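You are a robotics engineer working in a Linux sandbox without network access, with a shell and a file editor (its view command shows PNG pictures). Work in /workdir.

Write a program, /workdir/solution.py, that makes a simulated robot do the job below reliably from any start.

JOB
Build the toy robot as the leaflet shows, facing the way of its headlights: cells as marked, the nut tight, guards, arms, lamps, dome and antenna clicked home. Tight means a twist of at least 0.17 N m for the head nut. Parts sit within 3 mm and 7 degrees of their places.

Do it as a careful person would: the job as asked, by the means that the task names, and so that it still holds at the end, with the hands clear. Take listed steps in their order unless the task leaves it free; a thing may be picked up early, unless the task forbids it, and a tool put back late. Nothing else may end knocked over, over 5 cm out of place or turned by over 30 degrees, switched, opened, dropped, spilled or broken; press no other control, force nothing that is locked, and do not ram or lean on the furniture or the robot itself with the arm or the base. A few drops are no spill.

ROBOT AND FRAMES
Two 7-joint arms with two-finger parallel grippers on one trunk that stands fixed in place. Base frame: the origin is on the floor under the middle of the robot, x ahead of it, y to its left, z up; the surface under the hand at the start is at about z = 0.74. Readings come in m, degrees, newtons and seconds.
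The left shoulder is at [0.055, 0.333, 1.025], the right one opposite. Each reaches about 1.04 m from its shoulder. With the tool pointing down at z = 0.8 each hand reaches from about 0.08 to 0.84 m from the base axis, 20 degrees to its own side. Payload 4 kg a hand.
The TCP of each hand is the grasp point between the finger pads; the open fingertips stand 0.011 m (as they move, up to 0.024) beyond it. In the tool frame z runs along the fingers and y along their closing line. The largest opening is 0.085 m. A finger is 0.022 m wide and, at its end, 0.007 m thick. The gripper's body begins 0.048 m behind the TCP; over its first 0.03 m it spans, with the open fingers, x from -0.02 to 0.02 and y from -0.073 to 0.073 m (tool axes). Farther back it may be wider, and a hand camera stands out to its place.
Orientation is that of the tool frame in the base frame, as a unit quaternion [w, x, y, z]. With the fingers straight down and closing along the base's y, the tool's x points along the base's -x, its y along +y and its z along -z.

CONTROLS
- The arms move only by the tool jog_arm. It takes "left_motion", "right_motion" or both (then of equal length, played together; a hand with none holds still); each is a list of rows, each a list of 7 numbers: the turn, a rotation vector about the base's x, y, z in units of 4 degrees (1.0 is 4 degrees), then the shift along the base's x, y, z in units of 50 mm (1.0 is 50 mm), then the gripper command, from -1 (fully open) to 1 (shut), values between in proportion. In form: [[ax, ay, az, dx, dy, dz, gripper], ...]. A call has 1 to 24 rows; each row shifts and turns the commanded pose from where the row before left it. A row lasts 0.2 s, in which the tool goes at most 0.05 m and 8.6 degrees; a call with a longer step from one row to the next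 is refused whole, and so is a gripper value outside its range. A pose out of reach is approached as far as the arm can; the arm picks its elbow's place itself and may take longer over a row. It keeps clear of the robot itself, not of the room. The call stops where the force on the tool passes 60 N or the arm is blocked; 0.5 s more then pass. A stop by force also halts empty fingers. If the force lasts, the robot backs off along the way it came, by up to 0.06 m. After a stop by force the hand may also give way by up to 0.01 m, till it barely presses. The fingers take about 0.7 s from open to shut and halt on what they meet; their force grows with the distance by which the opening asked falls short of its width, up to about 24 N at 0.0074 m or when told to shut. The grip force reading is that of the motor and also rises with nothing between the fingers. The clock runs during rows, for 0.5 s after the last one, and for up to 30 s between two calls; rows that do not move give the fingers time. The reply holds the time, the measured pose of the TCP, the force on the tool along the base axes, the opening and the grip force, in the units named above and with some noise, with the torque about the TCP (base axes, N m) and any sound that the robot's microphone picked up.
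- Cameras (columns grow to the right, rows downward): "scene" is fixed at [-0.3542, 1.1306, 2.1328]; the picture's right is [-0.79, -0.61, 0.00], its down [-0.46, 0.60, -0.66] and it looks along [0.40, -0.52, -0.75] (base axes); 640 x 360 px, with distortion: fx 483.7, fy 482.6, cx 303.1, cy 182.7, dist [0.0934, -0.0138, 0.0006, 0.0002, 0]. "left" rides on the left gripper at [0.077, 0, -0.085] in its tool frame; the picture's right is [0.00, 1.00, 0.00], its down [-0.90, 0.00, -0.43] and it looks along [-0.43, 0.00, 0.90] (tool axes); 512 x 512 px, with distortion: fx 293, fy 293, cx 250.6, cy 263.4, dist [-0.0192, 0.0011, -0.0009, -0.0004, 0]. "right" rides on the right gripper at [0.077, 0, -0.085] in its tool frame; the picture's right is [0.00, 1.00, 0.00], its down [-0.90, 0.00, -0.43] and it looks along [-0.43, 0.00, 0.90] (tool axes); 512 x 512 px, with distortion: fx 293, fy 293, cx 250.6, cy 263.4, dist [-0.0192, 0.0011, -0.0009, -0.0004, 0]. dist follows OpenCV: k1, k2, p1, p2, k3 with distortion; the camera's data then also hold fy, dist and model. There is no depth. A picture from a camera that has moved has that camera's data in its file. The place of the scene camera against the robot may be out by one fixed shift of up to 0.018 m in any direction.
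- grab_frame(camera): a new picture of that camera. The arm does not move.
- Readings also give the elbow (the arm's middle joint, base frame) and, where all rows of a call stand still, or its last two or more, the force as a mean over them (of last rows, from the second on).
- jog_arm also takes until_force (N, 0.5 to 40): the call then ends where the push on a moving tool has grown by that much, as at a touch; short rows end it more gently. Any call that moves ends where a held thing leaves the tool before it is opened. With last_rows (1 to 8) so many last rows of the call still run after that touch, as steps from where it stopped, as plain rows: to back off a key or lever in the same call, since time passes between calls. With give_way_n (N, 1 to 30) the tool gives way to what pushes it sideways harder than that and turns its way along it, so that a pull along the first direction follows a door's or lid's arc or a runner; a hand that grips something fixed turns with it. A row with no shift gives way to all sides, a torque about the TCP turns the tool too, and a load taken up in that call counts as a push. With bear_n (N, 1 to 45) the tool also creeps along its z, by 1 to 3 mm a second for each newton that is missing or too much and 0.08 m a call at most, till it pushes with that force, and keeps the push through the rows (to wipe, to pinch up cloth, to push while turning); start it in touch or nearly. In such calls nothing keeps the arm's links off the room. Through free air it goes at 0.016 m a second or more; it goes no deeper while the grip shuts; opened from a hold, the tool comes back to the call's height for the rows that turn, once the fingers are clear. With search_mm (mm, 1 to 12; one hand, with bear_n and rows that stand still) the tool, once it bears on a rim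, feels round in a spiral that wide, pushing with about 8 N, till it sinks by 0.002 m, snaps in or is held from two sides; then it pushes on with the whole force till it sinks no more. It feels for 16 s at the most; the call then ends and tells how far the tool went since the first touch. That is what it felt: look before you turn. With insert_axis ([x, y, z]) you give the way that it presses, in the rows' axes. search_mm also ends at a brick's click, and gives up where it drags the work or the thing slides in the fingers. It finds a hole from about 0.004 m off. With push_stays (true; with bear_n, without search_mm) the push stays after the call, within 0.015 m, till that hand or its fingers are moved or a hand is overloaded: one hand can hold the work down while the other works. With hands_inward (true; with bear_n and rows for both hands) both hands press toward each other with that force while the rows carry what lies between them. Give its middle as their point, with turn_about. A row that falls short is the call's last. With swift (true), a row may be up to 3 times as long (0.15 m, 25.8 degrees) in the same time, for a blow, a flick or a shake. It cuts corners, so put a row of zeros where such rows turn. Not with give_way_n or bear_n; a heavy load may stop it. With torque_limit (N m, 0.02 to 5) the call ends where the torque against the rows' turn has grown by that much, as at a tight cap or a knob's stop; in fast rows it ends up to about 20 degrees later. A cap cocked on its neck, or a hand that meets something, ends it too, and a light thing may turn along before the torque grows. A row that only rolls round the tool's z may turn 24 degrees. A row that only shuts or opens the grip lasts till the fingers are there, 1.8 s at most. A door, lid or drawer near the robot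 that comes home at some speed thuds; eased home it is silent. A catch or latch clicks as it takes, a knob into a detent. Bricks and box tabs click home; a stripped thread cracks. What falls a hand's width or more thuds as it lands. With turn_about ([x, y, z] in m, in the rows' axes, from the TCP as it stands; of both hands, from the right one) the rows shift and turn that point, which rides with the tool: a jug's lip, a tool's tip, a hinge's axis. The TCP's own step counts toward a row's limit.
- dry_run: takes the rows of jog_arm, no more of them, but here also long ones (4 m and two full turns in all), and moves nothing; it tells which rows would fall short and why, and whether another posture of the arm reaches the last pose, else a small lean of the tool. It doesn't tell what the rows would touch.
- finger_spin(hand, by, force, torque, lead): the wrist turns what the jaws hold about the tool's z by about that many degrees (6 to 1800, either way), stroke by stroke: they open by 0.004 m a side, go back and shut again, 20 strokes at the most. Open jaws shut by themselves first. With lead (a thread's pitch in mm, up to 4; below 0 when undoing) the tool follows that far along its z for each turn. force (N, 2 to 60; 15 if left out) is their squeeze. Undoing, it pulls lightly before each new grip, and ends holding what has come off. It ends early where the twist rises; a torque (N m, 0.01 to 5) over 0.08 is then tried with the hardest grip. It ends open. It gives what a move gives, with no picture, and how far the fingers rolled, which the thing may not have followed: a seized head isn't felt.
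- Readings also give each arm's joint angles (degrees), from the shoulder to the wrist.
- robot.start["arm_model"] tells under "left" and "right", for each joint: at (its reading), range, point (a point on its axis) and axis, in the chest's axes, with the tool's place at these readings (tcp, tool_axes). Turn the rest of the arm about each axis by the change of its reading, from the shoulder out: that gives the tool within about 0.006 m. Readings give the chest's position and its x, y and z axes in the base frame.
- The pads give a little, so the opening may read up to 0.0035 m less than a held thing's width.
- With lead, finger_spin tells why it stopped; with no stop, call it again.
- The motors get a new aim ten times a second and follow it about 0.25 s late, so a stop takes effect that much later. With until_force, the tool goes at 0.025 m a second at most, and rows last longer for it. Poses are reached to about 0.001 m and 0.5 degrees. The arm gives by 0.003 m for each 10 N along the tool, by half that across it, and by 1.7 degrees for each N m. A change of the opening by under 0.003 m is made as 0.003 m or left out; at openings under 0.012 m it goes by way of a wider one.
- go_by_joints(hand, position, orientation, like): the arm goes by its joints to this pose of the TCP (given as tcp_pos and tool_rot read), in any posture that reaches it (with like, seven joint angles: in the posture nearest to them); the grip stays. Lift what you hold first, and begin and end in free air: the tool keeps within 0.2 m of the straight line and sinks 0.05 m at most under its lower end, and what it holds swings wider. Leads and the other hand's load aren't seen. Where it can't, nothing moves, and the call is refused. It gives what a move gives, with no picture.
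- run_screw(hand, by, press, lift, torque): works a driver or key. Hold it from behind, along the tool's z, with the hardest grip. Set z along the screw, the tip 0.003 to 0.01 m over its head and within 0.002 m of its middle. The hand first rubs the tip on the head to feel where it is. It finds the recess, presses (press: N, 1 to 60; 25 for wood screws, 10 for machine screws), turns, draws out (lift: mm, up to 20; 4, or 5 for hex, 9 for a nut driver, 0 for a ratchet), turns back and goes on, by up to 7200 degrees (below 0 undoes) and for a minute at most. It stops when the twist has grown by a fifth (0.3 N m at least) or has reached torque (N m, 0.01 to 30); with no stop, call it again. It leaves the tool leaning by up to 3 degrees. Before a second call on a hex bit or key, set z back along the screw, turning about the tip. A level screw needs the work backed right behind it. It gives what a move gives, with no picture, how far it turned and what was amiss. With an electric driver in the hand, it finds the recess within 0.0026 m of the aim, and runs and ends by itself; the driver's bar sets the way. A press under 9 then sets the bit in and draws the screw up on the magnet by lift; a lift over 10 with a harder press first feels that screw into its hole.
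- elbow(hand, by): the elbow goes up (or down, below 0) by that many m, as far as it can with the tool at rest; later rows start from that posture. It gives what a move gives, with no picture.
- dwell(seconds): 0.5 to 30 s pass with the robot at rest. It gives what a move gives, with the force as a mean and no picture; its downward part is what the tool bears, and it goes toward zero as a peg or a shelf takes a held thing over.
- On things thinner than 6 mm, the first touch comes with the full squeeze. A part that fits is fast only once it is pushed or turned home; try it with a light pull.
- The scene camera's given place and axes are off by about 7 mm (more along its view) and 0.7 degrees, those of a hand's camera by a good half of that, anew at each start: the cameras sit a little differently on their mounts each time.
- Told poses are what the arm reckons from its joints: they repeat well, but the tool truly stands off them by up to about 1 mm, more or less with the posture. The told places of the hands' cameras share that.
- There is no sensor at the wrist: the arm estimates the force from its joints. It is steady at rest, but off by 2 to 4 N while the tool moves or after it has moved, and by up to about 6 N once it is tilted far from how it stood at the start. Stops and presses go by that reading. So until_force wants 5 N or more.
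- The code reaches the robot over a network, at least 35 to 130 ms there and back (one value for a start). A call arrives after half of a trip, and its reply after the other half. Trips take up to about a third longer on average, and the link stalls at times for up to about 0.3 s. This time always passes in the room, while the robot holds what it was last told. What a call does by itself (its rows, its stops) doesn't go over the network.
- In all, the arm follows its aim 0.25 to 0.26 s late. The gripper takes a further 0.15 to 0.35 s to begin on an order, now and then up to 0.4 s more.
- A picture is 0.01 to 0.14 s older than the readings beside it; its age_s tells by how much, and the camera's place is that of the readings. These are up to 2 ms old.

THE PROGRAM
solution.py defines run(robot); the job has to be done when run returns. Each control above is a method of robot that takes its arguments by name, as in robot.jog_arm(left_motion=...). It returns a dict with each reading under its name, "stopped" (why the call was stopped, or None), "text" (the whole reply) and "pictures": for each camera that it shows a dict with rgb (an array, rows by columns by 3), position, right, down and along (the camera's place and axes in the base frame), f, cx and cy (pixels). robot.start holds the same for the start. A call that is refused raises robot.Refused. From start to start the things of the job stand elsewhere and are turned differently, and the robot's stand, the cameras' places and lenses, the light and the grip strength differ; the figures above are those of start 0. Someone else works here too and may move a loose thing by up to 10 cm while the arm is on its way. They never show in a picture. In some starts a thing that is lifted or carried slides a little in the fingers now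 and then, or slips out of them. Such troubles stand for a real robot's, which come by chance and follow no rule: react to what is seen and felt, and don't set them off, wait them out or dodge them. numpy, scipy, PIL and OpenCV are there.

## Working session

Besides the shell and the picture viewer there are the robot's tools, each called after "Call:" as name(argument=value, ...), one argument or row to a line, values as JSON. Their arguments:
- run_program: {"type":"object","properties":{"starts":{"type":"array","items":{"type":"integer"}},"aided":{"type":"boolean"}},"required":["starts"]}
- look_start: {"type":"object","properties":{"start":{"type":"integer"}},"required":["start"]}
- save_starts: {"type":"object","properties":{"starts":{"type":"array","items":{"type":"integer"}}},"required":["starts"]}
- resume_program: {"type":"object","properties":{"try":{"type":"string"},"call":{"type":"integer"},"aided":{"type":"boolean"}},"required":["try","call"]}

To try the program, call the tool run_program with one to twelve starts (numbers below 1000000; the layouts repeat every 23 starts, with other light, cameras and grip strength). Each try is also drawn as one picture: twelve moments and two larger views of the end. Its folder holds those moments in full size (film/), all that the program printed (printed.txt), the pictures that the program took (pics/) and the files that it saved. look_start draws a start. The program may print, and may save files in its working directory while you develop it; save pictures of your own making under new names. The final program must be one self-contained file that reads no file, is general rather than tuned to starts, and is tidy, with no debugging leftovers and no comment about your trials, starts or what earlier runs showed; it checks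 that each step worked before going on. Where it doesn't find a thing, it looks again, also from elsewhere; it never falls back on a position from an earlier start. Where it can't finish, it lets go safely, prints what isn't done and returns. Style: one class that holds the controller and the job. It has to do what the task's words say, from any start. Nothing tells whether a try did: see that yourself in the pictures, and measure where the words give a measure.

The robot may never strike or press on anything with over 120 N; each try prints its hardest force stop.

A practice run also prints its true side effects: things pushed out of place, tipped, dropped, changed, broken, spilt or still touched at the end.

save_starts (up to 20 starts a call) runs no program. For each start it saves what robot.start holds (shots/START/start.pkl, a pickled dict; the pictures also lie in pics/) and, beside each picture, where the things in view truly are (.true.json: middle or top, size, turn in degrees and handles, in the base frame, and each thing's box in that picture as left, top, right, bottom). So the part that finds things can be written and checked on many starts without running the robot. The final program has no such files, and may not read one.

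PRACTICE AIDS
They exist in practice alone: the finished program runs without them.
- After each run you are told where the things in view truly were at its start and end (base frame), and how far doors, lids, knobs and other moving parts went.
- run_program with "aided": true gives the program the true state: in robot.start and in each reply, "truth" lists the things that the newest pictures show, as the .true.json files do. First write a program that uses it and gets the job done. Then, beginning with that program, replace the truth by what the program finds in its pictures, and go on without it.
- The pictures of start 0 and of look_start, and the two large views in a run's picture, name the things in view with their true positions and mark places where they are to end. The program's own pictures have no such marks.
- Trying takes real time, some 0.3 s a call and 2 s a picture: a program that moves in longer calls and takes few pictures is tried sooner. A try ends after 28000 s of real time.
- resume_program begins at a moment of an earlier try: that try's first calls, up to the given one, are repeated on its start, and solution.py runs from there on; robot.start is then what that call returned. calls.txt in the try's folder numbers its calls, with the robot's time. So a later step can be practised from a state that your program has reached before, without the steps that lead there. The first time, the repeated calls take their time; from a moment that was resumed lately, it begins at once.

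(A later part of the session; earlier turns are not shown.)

```bash
cd /workdir; cat src/i_room.py
```

```text
# ---------------------------------------------------------------- room for the arms

HOVER = 0.018
RELIEF_STEP, RELIEF_LOW, RELIEF_SIZE = 1.5 * MM, np.array([-0.05, -0.8]), (760, 1150)
MARGINS = ((1.5, 0.8), (4.5, 1.8), (9.0, 2.5), (18.0, 6.0))
FINGER_FINES, BODY_FINES = (np.inf, 0.7, 0.2, 0.0), (np.inf, np.inf, 0.8, 0.3)
PARKS = {"left": pose((0.40, 0.57, 1.09), downward(-150)), "right": pose((0.44, -0.30, 1.09), downward(180))}
VIAS = np.array([pose((x, y, z), downward(180)) for x in (0.3, 0.42, 0.56) for y in np.arange(-0.25, 0.56, 0.16) for z in (0.96, 1.1)])


def relief_cells(points):
    cells = ((points[..., :2] - RELIEF_LOW.astype(np.float32)) / RELIEF_STEP + 0.5).astype(np.int32)
    return np.ravel_multi_index((cells[..., 0], cells[..., 1]), RELIEF_SIZE, mode="clip")


def room_round(mat, bodies, joints, floor, barred):
    """The height of all that stands about, once for each margin (sideways, upwards) of the hand and once for the
    arm's links; the places of the two arms; the floor under which a hand doesn't travel; and the spots to which
    a hand has found no way."""
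    heights = np.full(RELIEF_SIZE, TABLE_TOP, np.float32)
    pixels = lambda corners: np.int32((moved(mat, np.c_[corners, np.zeros(4)])[:, 1::-1] - RELIEF_LOW[::-1]) / RELIEF_STEP + 0.5)
    wall = oblong(1.5, 0.5) - (0, 0.5 - BENCH[0, 1])
    cv2.fillConvexPoly(heights, pixels(oblong(*MAT_HALF) * MM), MAT_TOP)
    cv2.fillConvexPoly(heights, pixels(wall), 2.0)
    points = np.concatenate([moved(T, shape.cloud) for shape, T in bodies])
    np.maximum.at(heights.reshape(-1), relief_cells(points), points[:, 2].astype(np.float32))
    disc = lambda radius: cv2.getStructuringElement(cv2.MORPH_ELLIPSE, (2 * round(radius * MM / RELIEF_STEP) + 1,) * 2)
    links = cv2.fillConvexPoly(cv2.dilate(heights, np.ones_like(disc(55))) + 0.055, pixels(wall + (0, 0.11)), 2.0)
    return Record(layers=[cv2.dilate(heights, disc(sideways)) + upwards * MM for sideways, upwards in MARGINS], links=links,
                  floor=floor, barred=barred, arms={hand: skeleton(hand, joints[hand])[0] for hand in HANDS})


def strain(room, hand, joints):
    """How awkward postures are; infinite where the arm may not go."""
    points = skeleton(hand, np.nan_to_num(joints))
    spare = np.minimum(joints - JOINT_LOW, JOINT_HIGH - joints) - (0, 0, 0, 3, 0, 4, 0)
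    allowed = (spare.min(1) > 2) & (points[:, 4, 1] < 0.62) & (points[:, 4, 2] > 1.12) & (points[:, 7, 0] > 0.17)
    allowed &= np.all(points[:, 2:7, 2] > room.links.take(relief_cells(points[:, 2:7])), axis=1)
    allowed &= cdist(points.reshape(-1, 3), room.arms[OTHER[hand]]).reshape(len(points), -1).min(1) > 0.16
    cramped = np.sum(np.maximum(1 - spare / (30, 30, 30, 20, 30, 18, 40), 0) ** 2, axis=1)
    return np.where(allowed, cramped + 3 * np.maximum(1 - np.abs(joints[:, 5]) / 30, 0) ** 2, np.inf)


def reach_cost(room, hand, tools):
    return strain(room, hand, postures(hand, tools))


def hand_boxes(narrow, wide):
    """Boxes (x, y, z ranges in mm, the side of +y) that hold the fingers, and the rest, between two openings."""
    near, far, tip = narrow / MM / 2, wide / MM / 2, finger_tip(narrow) / MM
    fingers = [((-11, 11), (near, far + 6.7), (tip - 37.5, tip)), ((-9, 9), (far + 6, far + 13), (tip - 38, tip - 6))]
    body = [((-19, 19), (near, far + 18), (tip - 60, tip - 38)), ((-14, 14), (far + 18, far + 31), (-60, tip - 44)),
            ((-20, 20), (0, 40), (-98, -48)), ((-14, 14), (40, max(62, far + 31)), (-95, -57)),
            ((-37, 37), (0, 30), (-180, -95)), ((-55, -37), (0, 15), (-120, -79)), ((37, 97), (0, 15), (-115, -80)),
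            ((0, 80), (0, 47), (-158, -135)), ((-44, 44), (0, 44), (-350, -180))]
    return np.array(fingers), np.array(body)


def box_points(boxes, spacings):
    """Points all over the boxes and their mirror images."""
    points = []
    for box, spacing in zip(boxes, spacings):
        grid = np.stack(np.meshgrid(*[np.linspace(*ends, int(np.ptp(ends) / spacing) + 2) for ends in box]), -1).reshape(-1, 3)
        points.append(grid[np.any((grid[..., None] == box) & (box != 0), axis=(1, 2))])
    points = np.concatenate(points)
    return np.float32(np.r_[points, points * (1, -1, 1)] * MM)


@functools.cache
def hand_probes(narrow, wide):
    """Point sets of the hand with their fines; the first sets are few, to refuse most poses quickly."""
    fingers, body = hand_boxes(narrow, wide)
    fingers, body = box_points(fingers, (6, 8)), box_points(body, (13, 14, 14, 14, 16, 14, 14, 18, 32))
    return [(fingers[::7], FINGER_FINES[:1]), (body[::11], BODY_FINES[:2]), (fingers, FINGER_FINES), (body, BODY_FINES)]


def hand_points(*widths):
    """Points of the hand for the openings that span the given ones."""
    return np.concatenate([points for points, _ in hand_probes(round(min(widths), 3), round(max(widths), 3))[2:]])


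def crowding(room, probes, tools):
    """The fines for tool poses that come near to something; infinite where they touch it."""
    cost = np.zeros(len(tools))
    for points, fines in probes:
        alive = np.flatnonzero(np.isfinite(cost))
        for chunk in np.array_split(alive, 1 + len(alive) * len(points) // 200000):
            world = moved(np.float32(tools[chunk]), points)
            cells = relief_cells(world)
            for heights, fine in zip(room.layers, fines):
                cost[chunk] += np.where(np.any(world[..., 2] < heights.take(cells), axis=1), fine, 0)
    return cost


def unobstructed(room, points, tools):
    """Whether points that ride with the tool keep a wide margin at each of its poses, and stay over the floor."""
    world = moved(np.float32(tools), np.float32(points))
    return np.all(world[..., 2] > np.maximum(room.layers[-1].take(relief_cells(world)), room.floor) + 6 * MM, axis=1)


def exits(room, hand, tool, points, widest):
    """Poses in the open that lie in a straight line from a tool pose, with their costs; the cheapest first."""
    directions = [UP, -tool[:3, 2]] + [slope(yaw, descent) for yaw in range(0, 360, 45) for descent in (-55, -15)]
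    lengths = np.arange(25) * 0.01
    options = []
    for k, direction in enumerate(directions):
        line = np.array([shift(length * direction) @ tool for length in lengths])
        cost = np.cumsum(crowding(room, [(points, (4, 0.4, 0.05))], line) + 0.03) + 0.2 * (k > 0)
        reach = reach_cost(room, hand, line)
        cost += np.where(lengths > 0, reach, min(reach[0], 2)) + np.cumsum(np.isinf(reach)) * 0.3
        free = np.flatnonzero(unobstructed(room, widest, line) & np.isfinite(cost) & (lengths >= 0.04 * (k > 0)))
        options += [(cost[i], line[i]) for i in free[:1 if k else None:5]]
    return sorted(options, key=lambda option: option[0])[:8]


def route(room, hand, joints, start, goal, loads):
    """Legs of tool poses: out into the open, across, and in to the goal; None if there is no way. The loads are
    the points that ride with the tool on these three stretches."""
    outs, backs = exits(room, hand, start, *loads[:2]), exits(room, hand, goal, loads[2], loads[1])
    if not outs or not backs:
        return None
    vias = postures(hand, VIAS)
    vias[:, 6] = (joints[6] + postures(hand, goal)[0, 6]) / 2
    vias = vias[np.isfinite(strain(room, hand, vias))]
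    nodes = np.nan_to_num(np.r_[[follow(hand, joints, between(start, tool, 0.03))[-1] for _, tool in outs],
                                postures(hand, [tool for _, tool in backs]), vias[unobstructed(room, loads[1], forward(hand, vias)[0])]])
    places = forward(hand, nodes)[0][:, :3, 3]
    weights = cdist(places, places) + cdist(nodes, nodes, "chebyshev") / 300 + 0.2
    tolls = np.add.outer([cost for cost, _ in outs], [cost for cost, _ in backs])

    @functools.cache
    def leg(first, last):
        tools = sweep(hand, nodes[first], nodes[last])
        if unobstructed(room, loads[1][::2], tools).all():
            track = follow(hand, nodes[first], tools)
            if np.isfinite(strain(room, hand, track)[min(4, len(track) - 1):]).all() and np.abs(track[-1] - nodes[last]).max() < 100:
                return list(tools)
        weights[first, last] = np.inf
        return None

    for _ in range(400):
        lengths, before = dijkstra(weights, indices=range(len(outs)), return_predecessors=True)
        totals = lengths[:, len(outs):len(outs) + len(backs)] + tolls
        if np.isinf(totals.min()):
            break
        out, back = np.unravel_index(np.argmin(totals), totals.shape)
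        chain = [len(outs) + back]
        while chain[0] != out:
            chain.insert(0, before[out, chain[0]])
        legs = [leg(first, last) for first, last in zip(chain, chain[1:])]
        if all(legs):
            return [between(start, outs[out][1], 0.014), *legs, between(backs[back][1], goal, 0.012)]
    return None


def viewpoints(room, hand, point, distance, directions):
    """Tool poses that show a point from a distance, and what they cost; best when seen along one of the directions."""
    tools = downward(*np.reshape(np.meshgrid(np.arange(0, 360, 15), (0, 12, 24, 36)), (2, -1)))
    sights = (tools @ turn(1, 8) @ MOUNT)[:, :3, 2]
    tools[:, :3, 3] = point - distance * sights - tools[:, :3, :3] @ MOUNT[:3, 3]
    astray = angle(sights[:, None], np.reshape(directions, (-1, 3))).min(1)
    return tools, np.where(unobstructed(room, hand_points(0.085), tools), reach_cost(room, hand, tools) + (astray / 20) ** 2, np.inf)


# ---------------------------------------------------------------- ways to hold a part

def pinch(axis, width, spans, cost=0.0, middle=0.0):
    """Pads that close along an axis on a patch, given by its ranges (mm) along the two other axes."""
    ranges = [*spans[:axis], (middle, middle), *spans[axis:]]
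    patch = np.stack(np.meshgrid(*[np.linspace(*ends, int(np.ptp(ends) / 2) + 1) for ends in ranges]), -1).reshape(-1, 3)
    frame = shift(patch.mean(0) * MM) @ (turn(2, 90), np.eye(4), turn(0, 90))[axis]
    return Record(frame=frame, width=width * MM, patch=moved(inverse(frame), patch * MM), cost=cost)


def rolled(grip, degrees, width, cost):
    """A pinch turned about the part's x axis."""
    return Record(frame=grip.frame @ turn(0, degrees), width=width * MM, patch=grip.patch, cost=cost)


ROUGH = 1.5  # the cost of a pinch that is only good for moving a part on the mat
BELLOWS, FLANKS = pinch(1, 16.9, ((13, 52), (10.6, 10.6))), pinch(1, 23, ((-26, 26), (0, 13)))
LAMP = [pinch(1, 14.4, ((0, 0), (0, 12))), pinch(2, 19.3, ((-4, 4), (-4, 4)), ROUGH, 9.65)]
PINCHES = {
    "guard": [FLANKS, pinch(2, 13, ((-24, 24), (-11, 11)), ROUGH, 6.5)] + [rolled(FLANKS, a, 25.9, ROUGH) for a in (-20, 20)],
    "cell": [pinch(2, 50, ((-9, 9), (-9, 9))), pinch(1, 25.6, ((0, 0), (-23, 23)), ROUGH)],
    "cover": [pinch(0, 66, ((-38, 38), (0, 21))), pinch(2, 34, ((-14, 14), (-14, 14)), ROUGH, 17)],
    "waist ring": [pinch(1, 45.5, ((0, 0), (0, 18))), pinch(2, 17.8, ((-16, 16), (-16, 16)), ROUGH, 8.9)],
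    "torso": [pinch(0, 46, ((-34, 34), (51, 68))), pinch(2, 68, ((-22, 22), (-36, 36)), ROUGH, 34)],
    "backpack": [pinch(1, 36, ((-6, 6), (0, 50))), pinch(0, 29, ((-14, 14), (0, 50)), ROUGH, 4.5)],
    "panel": [pinch(1, 52, ((-2, 2), (38, 54))), pinch(1, 52, ((-2, 2), (4, 22)), ROUGH)],
    "neck ring": [pinch(1, 33.4, ((0, 0), (0, 12))), pinch(2, 12, ((-12, 12), (-12, 12)), ROUGH, 6)],
    "head": [pinch(0, 46, ((-22, 22), (0, 38))), pinch(2, 43.8, ((-12, 12), (-12, 12)), ROUGH, 21.9)],
    "nut": [pinch(1, 24.6, ((0, 0), (4, 17))), pinch(2, 17.3, ((-6, 6), (-6, 6)), ROUGH, 8.65)],
    "arm": [BELLOWS, pinch(1, 17.8, ((54, 73), (1, 10)), 0.8)] + [rolled(BELLOWS, a, 16.9, 1.2) for a in (-90, -68, -45, -22, 22, 45, 68)],
    "claw": [pinch(1, 18, ((-9, 6), (0, 12))), pinch(1, 32, ((22, 22), (0, 12)), ROUGH), pinch(2, 12, ((-9, 30), (-9, 9)), ROUGH, 6),
             pinch(0, 45.3, ((-2, 2), (0, 12)), ROUGH, 13.65)],
    "antenna": [pinch(1, 13.5, ((0, 0), (12, 28))), pinch(1, 10, ((0, 0), (85, 89)), 0.8)],
    "dome": [pinch(1, 41.6, ((0, 0), (0, 21)))],
    "green lamp": LAMP, "red lamp": LAMP}


def openings(width):
    """A roomy and a tight opening of the fingers round a part."""
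    return min(width + 11 * MM, 0.085), max(width + 5.5 * MM, 13 * MM)


@functools.cache
def holds(name, index):
    """Tool poses in a part's frame for one of its pinches, and their costs."""
    grip, shape = PINCHES[name][index], SHAPES[name]
    tip = finger_tip(grip.width)
    fingers, body = hand_boxes(grip.width + 0.6 * MM, grip.width + 2 * MM)
    boxes = np.r_[fingers + [(-1.5, 1.5), (0, 0), (0, 1.5)], body[:7] + [(-4, 4), (-3, 4), (-4, 4)]] * MM
    cloud = shape.cloud[::1 + len(shape.cloud) // 1200]
    tools, costs = [], []
    pitches, flips = range(0, 360, 9), (0, 180)
    if KINDS[name].spins == ROUND:
        pitches, flips = ((0, 7.5), flips) if abs(grip.frame[2, 1]) > 0.5 else (pitches, (0,))
    for pitch, flip in itertools.product(pitches, flips):
        spun = turn(1, pitch) @ turn(2, flip)
        patch = moved(spun.T, grip.patch)[:, ::2]
        step = max(2 * MM, np.ptp(patch[:, 0]) / 14)
        across = step * np.arange(np.ceil((patch[:, 0].min() - 6 * MM) / step), (patch[:, 0].max() + 6 * MM) / step)
        deep = np.arange(patch[:, 1].min() + 3.2 * MM, min(patch[:, 1].max() + 5 * MM, patch[:, 1].min() + 45 * MM), 1.5 * MM)
        tips = np.stack(np.meshgrid(across, deep), -1).reshape(-1, 2)
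        inside = np.abs(patch - tips[:, None] + (0, 18.75 * MM))
        cover = np.clip(np.min((11 * MM, 18.75 * MM) - inside, axis=2) / (3.5 * MM), 0, 1)
        size = cover.sum(1) * (2 if np.ptp(grip.patch, axis=0)[::2].min() < 5 * MM else 0.3)
        tips, cover, size = tips[size > 3], cover[size > 3], size[size > 3]
        centre = cover @ patch / cover.sum(1, keepdims=True)
        lever = np.linalg.norm(centre - moved(inverse(grip.frame @ spun), shape.middle)[::2], axis=1)
        cost = grip.cost + 8 / size + lever / (40 * MM) + (np.abs(centre[:, 0] - tips[:, 0]) / (9 * MM)) ** 2
        if name == "arm":
            cost += 2 * (inverse(grip.frame @ spun)[0, 3] < tips[:, 0])  # the fingers would hide its socket
        if name == "panel":
            cost += spun[0, 0] < -0.3  # the camera would see only its back
        local = moved(inverse(grip.frame @ spun), cloud)
        places = np.c_[tips[:, 0], np.zeros(len(tips)), tips[:, 1] - tip]
        for box in boxes:
            points = local[(np.abs(local[:, 1]) > box[1, 0]) & (np.abs(local[:, 1]) < box[1, 1])]
            x, z = (points[:, k] - places[:, k:k + 1] for k in (0, 2))
            cost[np.any((x > box[0, 0]) & (x < box[0, 1]) & (z > box[2, 0]) & (z < box[2, 1]), axis=1)] = np.inf
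        tools += [grip.frame @ spun @ shift(place) for place in places[cost < 4.5]]
        costs += list(cost[cost < 4.5])
    return np.reshape(tools, (-1, 4, 4)), np.array(costs)


def alike(kind, T):
    """The poses in which a part looks as it does at T; a round one has one with a level y axis."""
    spins = kind.spins
    start = np.degrees(np.arctan2(T[2, 1], T[2, 0])) if spins == ROUND and abs(T[2, 2]) < 0.998 else 0
    return T @ turn(2, start + np.arange(spins) * 360 / spins)


def nearest_alike(kind, T, reference):
    """Of the poses in which a part looks as it does at T, the one nearest to a reference."""
    roll, pitch = heading(inverse(T) @ reference), 360 / kind.spins
    return T @ turn(2, roll if kind.spins == ROUND else pitch * round(roll / pitch))


def backed_off(tool, distance):
    """The tool moved along the direction nearest to up in which open fingers slide off what they held."""
    along = UP - 0.15 * tool[:3, 2] * (abs(tool[2, 1]) > 0.7)
    return shift(distance * unit(along - tool[:3, 1] * (along @ tool[:3, 1]))) @ tool


def lean_cost(up_in_tool):
    lean = np.degrees(np.arccos(np.clip(-up_in_tool, -1, 1)))
    return np.where(lean < 93, 0.35 * np.minimum(lean / 30, (lean / 30) ** 2), np.inf)


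def station_costs(room, tools, width, opening, rise):
    """For each hand, the cost of standing at each tool pose and of coming down to it from a height."""
    flat = tools.reshape(-1, 4, 4)
    cost = lean_cost(flat[:, 2, 2])
    alive = np.flatnonzero(np.isfinite(cost))
    cost[alive] += crowding(room, hand_probes(width, opening), flat[alive])
    alive = np.flatnonzero(np.isfinite(cost))
    costs = np.full((len(HANDS), len(flat)), np.inf)
    for k, hand in enumerate(HANDS if len(alive) else ()):
        costs[k, alive] = cost[alive] + sum(reach_cost(room, hand, shift(up * UP) @ flat[alive]) for up in (0, rise))
    for hand, spot in room.barred:
        costs[HANDS.index(hand)] += 2 * (np.linalg.norm(flat[:, :2, 3] - spot, axis=1) < 0.08)
    return costs.reshape((len(HANDS),) + tools.shape[:-2])


def best_move(part, room, T, goals, fines, rise, exact=None, hands=HANDS):
    """The cheapest way to take a part at T and leave it at one of the goals, which have fines. Holds like those
    that have failed on it cost more. An exact move needs a sure pinch, and one along its axis for the nut; an
    inexact one leaves the sure pinch free."""
    def costs_at(tools, width, rise):
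        costs = station_costs(room, tools, width, openings(width)[1], rise)
        costs[[hand not in hands for hand in HANDS]] = np.inf
        for hand, failed in part.shunned:
            costs[HANDS.index(hand)] += np.exp(-np.sum((tools[..., :3, :3] - failed[:3, :3]) ** 2, axis=(2, 3)) / 0.3)
        return costs

    kind, starts, best = part.kind, alike(part.kind, T), Record(cost=np.inf)
    for index, grip in enumerate(PINCHES[kind.name]):
        if exact == (grip.cost == ROUGH):
            continue
        tools, costs = holds(kind.name, index)
        bound = costs + sum(lean_cost((tools[:, :3, 2] @ places[:, 2, :3].T).min(1)) for places in (starts, goals))
        if exact and kind.name == "nut":
            bound[(tools[:, 2, 2] > -0.999) | (np.abs(tools[:, 0, 3]) > 0.1 * MM)] = np.inf
        for batch in np.array_split(np.argsort(bound), 1 + len(bound) * len(goals) // 1500):
            batch = batch[bound[batch] < min(best.cost - 0.25, 99)]
            put = costs_at(goals @ tools[batch, None], grip.width, rise) + fines - fines.min()
            batch, put = batch[np.isfinite(put).any((0, 2))], put[:, np.isfinite(put).any((0, 2))]
            get = costs_at(starts @ tools[batch, None], grip.width, 0.06)
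            total = costs[batch] + get.min(2) + put.min(2)
            if total.min(initial=np.inf) < best.cost:
                k, g = np.unravel_index(np.argmin(total), total.shape)
                best = Record(cost=total[k, g], hand=HANDS[k], width=grip.width, hold=tools[batch[g]],
                              start=starts[np.argmin(get[k, g])], goal=np.argmin(put[k, g]))
    best.cost += fines.min()
    if np.isfinite(best.cost):
        best.goal, (roomy, tight) = goals[best.goal], openings(best.width)
        crowds = [crowding(room, hand_probes(best.width, w), (best.start @ best.hold)[None])[0] for w in (roomy, tight)]
        best.opening = roomy if crowds[0] <= crowds[1] + 0.3 else tight
    return best


def meetings(taker):
    """The poses in which the panel is held out to a hand, which can't take it from the top while it lies flat."""
    return shift(0.5, 0.03, 1.02) @ turn(1, -25) @ turn(2, 90 * SIDE[taker]) @ turn(1, 45) @ turn(2, np.array([0, 180]))


def free_spot(room):
    """A roomy place on the mat that both hands reach well."""
    on_mat = cv2.distanceTransform(np.uint8(np.abs(room.layers[0] - MAT_TOP) < 3 * MM), cv2.DIST_L2, 3)[::4, ::4] * RELIEF_STEP
    space = cv2.distanceTransform(np.uint8(room.layers[0] < MAT_TOP + 3 * MM), cv2.DIST_L2, 3)[::4, ::4] * RELIEF_STEP
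    xy = RELIEF_LOW + RELIEF_STEP * np.moveaxis(np.indices(RELIEF_SIZE)[:, ::4, ::4], 0, -1)
    merit = 3 * np.minimum(on_mat, 0.05) + np.minimum(space, 0.11) - 0.15 * np.linalg.norm(xy - (0.42, 0.05), axis=-1)
    return np.r_[xy[np.unravel_index(np.argmax(merit), merit.shape)], MAT_TOP]


def rights_itself(shape, rest, axis, degrees):
    """Whether a part that is tipped from a rest about one of its axes falls back into it."""
    R = (rest @ turn(axis, np.array([degrees, degrees + 6 * np.sign(degrees)])))[:, 2, :3]
    return np.diff(np.max(R @ (shape.middle - shape.corners).T, axis=1))[0] > 0


def landings(kind, sides, spot, price):
    """Sets of poses in which a part may be let go to rest on one of the sides at a spot, and their fines, which
    include the price of that rest; level ones come first, then tipped ones."""
    for side in sides:
        if kind.name in HOMES and np.ptp(kind.shape.corners @ side[2, :3]) > 0.02:
            continue
        count = 1 if kind.spins == ROUND and abs(side[2, 2]) > 0.5 else 6
        rests = [standing(kind.shape, turn(2, 360 * k / count) @ side, spot) for k in range(count)]
        rests = [(rest, fine) for rest, fine in zip(rests, map(price, rests)) if np.isfinite(fine)]
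        for degrees in (0, 18, 30, 42) if rests else ():
            tips = [turn(axis, a) for axis in (0, 1) for a in (-degrees, degrees) if rights_itself(kind.shape, side, axis, a)]
            options = [(shift(drop * UP) @ standing(kind.shape, variant @ tip, spot), fine + drop / (6 * MM))
                       for rest, fine in rests for variant in (alike(kind, rest)[::2] if kind.spins == ROUND else [rest])
                       for tip in (tips if degrees else [np.eye(4)]) for drop in (0, 3 * MM, 7 * MM)]
            if options:
                yield tuple(map(np.array, zip(*options)))


def side_of(T):
    """The side on which a part at T lies."""
    return min(SIDES, key=lambda side: angle(side[2, :3], T[2, :3]))


def best_stopover(part, room, spot, upright, direct, onward):
    """The cheapest way to set a part down on its upright side at a spot, from where the onward cost is less than the
    direct one; if it can't be stood so, it is brought a step nearer to that."""
    kind, side = part.kind, side_of(part.T)
    choices = [landings(kind, [upright], spot, lambda rest: cost if (cost := onward(rest)) < direct - 1.5 else np.inf)]
    if side is not upright and np.isinf(direct):
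        sides = SIDES[1:2] if kind.spins == ROUND else SIDES[1:5] if side is SIDES[5] else [side] + SIDES[1:5]
        choices.append(landings(kind, sides, spot, lambda rest: min(onward(rest), 8)))
    for goals, fines in itertools.chain(*choices):
        move = best_move(part, room, part.T, goals, fines, 0.06)
        if np.isfinite(move.cost):
            return move
    return Record(cost=np.inf)


def best_press(room, top):
    """The hand and the tool pose in which the shut fingers press best on the origin of a level frame, with their
    tip or with one of its long edges."""
    leans, slides = np.reshape(np.meshgrid((0, -15, 15, -28, 28, -36, 36, -45, 45), (0, -4, 4, -8, 8, -11, 11)), (2, -1))
    contacts = [turn(0, lean) @ shift(slide * MM, -6 * MM * np.sign(lean), -finger_tip(0)) for lean, slide in zip(leans, slides)]
    tools = top @ downward(np.arange(0, 360, 15))[:, None] @ contacts
    costs = station_costs(room, shift(5 * MM * UP) @ tools, 0.0, 0.0, 0.04) + np.abs(leans) / 40 + (slides / 10) ** 2
    k, *best = np.unravel_index(np.argmin(costs), costs.shape)
    return Record(cost=costs.min(), hand=HANDS[k], tool=tools[tuple(best)])


def way_out(room, mat, points):
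    """The short level shift that takes the points of a hemmed-in part best away from what stands round it."""
    ways = [way for way in np.c_[circle(14 * MM, 12), np.zeros(12)] if within_bench(mat, points.mean(0) + 1.6 * way)]
    rises = lambda way: [heights.take(relief_cells(points + way)) - points[:, 2].min() - 6.5 * MM for heights in room.layers]
    return min(ways, key=lambda way: np.clip(rises(way), 0, 0.01).sum())


# ---------------------------------------------------------------- the leaflet's steps

def fitting(label, name, parent, place, depth, proud=2.5, click=0, slide=0, drop=0, gate=(0, 0), tip=0):
    """A part's seat on its parent, how deep it goes in and how proud of the seat it may stop (mm); at what height to
    press for its click, or if it sticks as it slides; how far it may fall into the seat; from where it must come."""
    return Record(label=label, kind=KINDS[name], parent=parent, seat=shift(np.multiply(place, MM)) @ turn(1, tip),
                  depth=depth * MM, proud=proud * MM, click=click > 0, top=(click + slide) * MM,
                  drops=np.unique(np.linspace(0, drop, 4)) * MM, gate=np.r_[gate, 0] * MM, swings=name == "arm")


STEPS = [
    fitting("left guard", "guard", "base", (0, 57, 40), 8, 4, click=13),
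    fitting("right guard", "guard", "base", (0, -57, 40), 8, 4, click=13),
    fitting("right cell", "cell", "base", (0, -23, 41), 12, drop=6, tip=90),
    fitting("left cell", "cell", "base", (0, 23, 41), 12, drop=6, tip=-90),
    fitting("cover", "cover", "base", (0, 0, 40), 178),
    fitting("waist ring", "waist ring", "base", (0, 0, 74), 144),
    fitting("torso", "torso", "base", (0, 0, 92), 126, drop=9),
    fitting("backpack", "backpack", "torso", (-42.5, 0, 12.5), 38, slide=50, gate=(-5, 0)),
    fitting("panel", "panel", "torso", (25.5, 0, 12), 38, slide=54.3, drop=24, gate=(5, 0)),
    fitting("neck ring", "neck ring", "base", (0, 0, 160), 58),
    fitting("head", "head", "base", (0, 0, 172), 46),
    fitting("nut", "nut", "head", (0, 0, 38), 8, 9),
    fitting("left arm", "arm", "torso", (0, 52, 44), 14, 8, click=22, gate=(0, 10)),
    fitting("right arm", "arm", "torso", (0, -52, 44), 14, 8, click=22, gate=(0, -10)),
    fitting("left claw", "claw", "left arm", (64.2, 0, 10), 13),
    fitting("right claw", "claw", "right arm", (64.2, 0, 10), 13),
    fitting("green lamp", "green lamp", "head", (0, 37, 23.2), 8, 4.5, click=19.3),
    fitting("red lamp", "red lamp", "head", (0, -37, 23.2), 8, 4.5, click=19.3),
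    fitting("dome", "dome", "head", (0, 0, 38), 18, 5, click=34),
    fitting("antenna", "antenna", "backpack", (0, 0, 37), 11.5, 5, click=93)]


def seats(step, parent):
    """The poses in which a part may be let go at its step, and their fines."""
    return (np.concatenate([shift(drop * UP) @ alike(step.kind, parent @ step.seat) for drop in step.drops]),
            np.repeat(step.drops, step.kind.spins) / (12 * MM))
```

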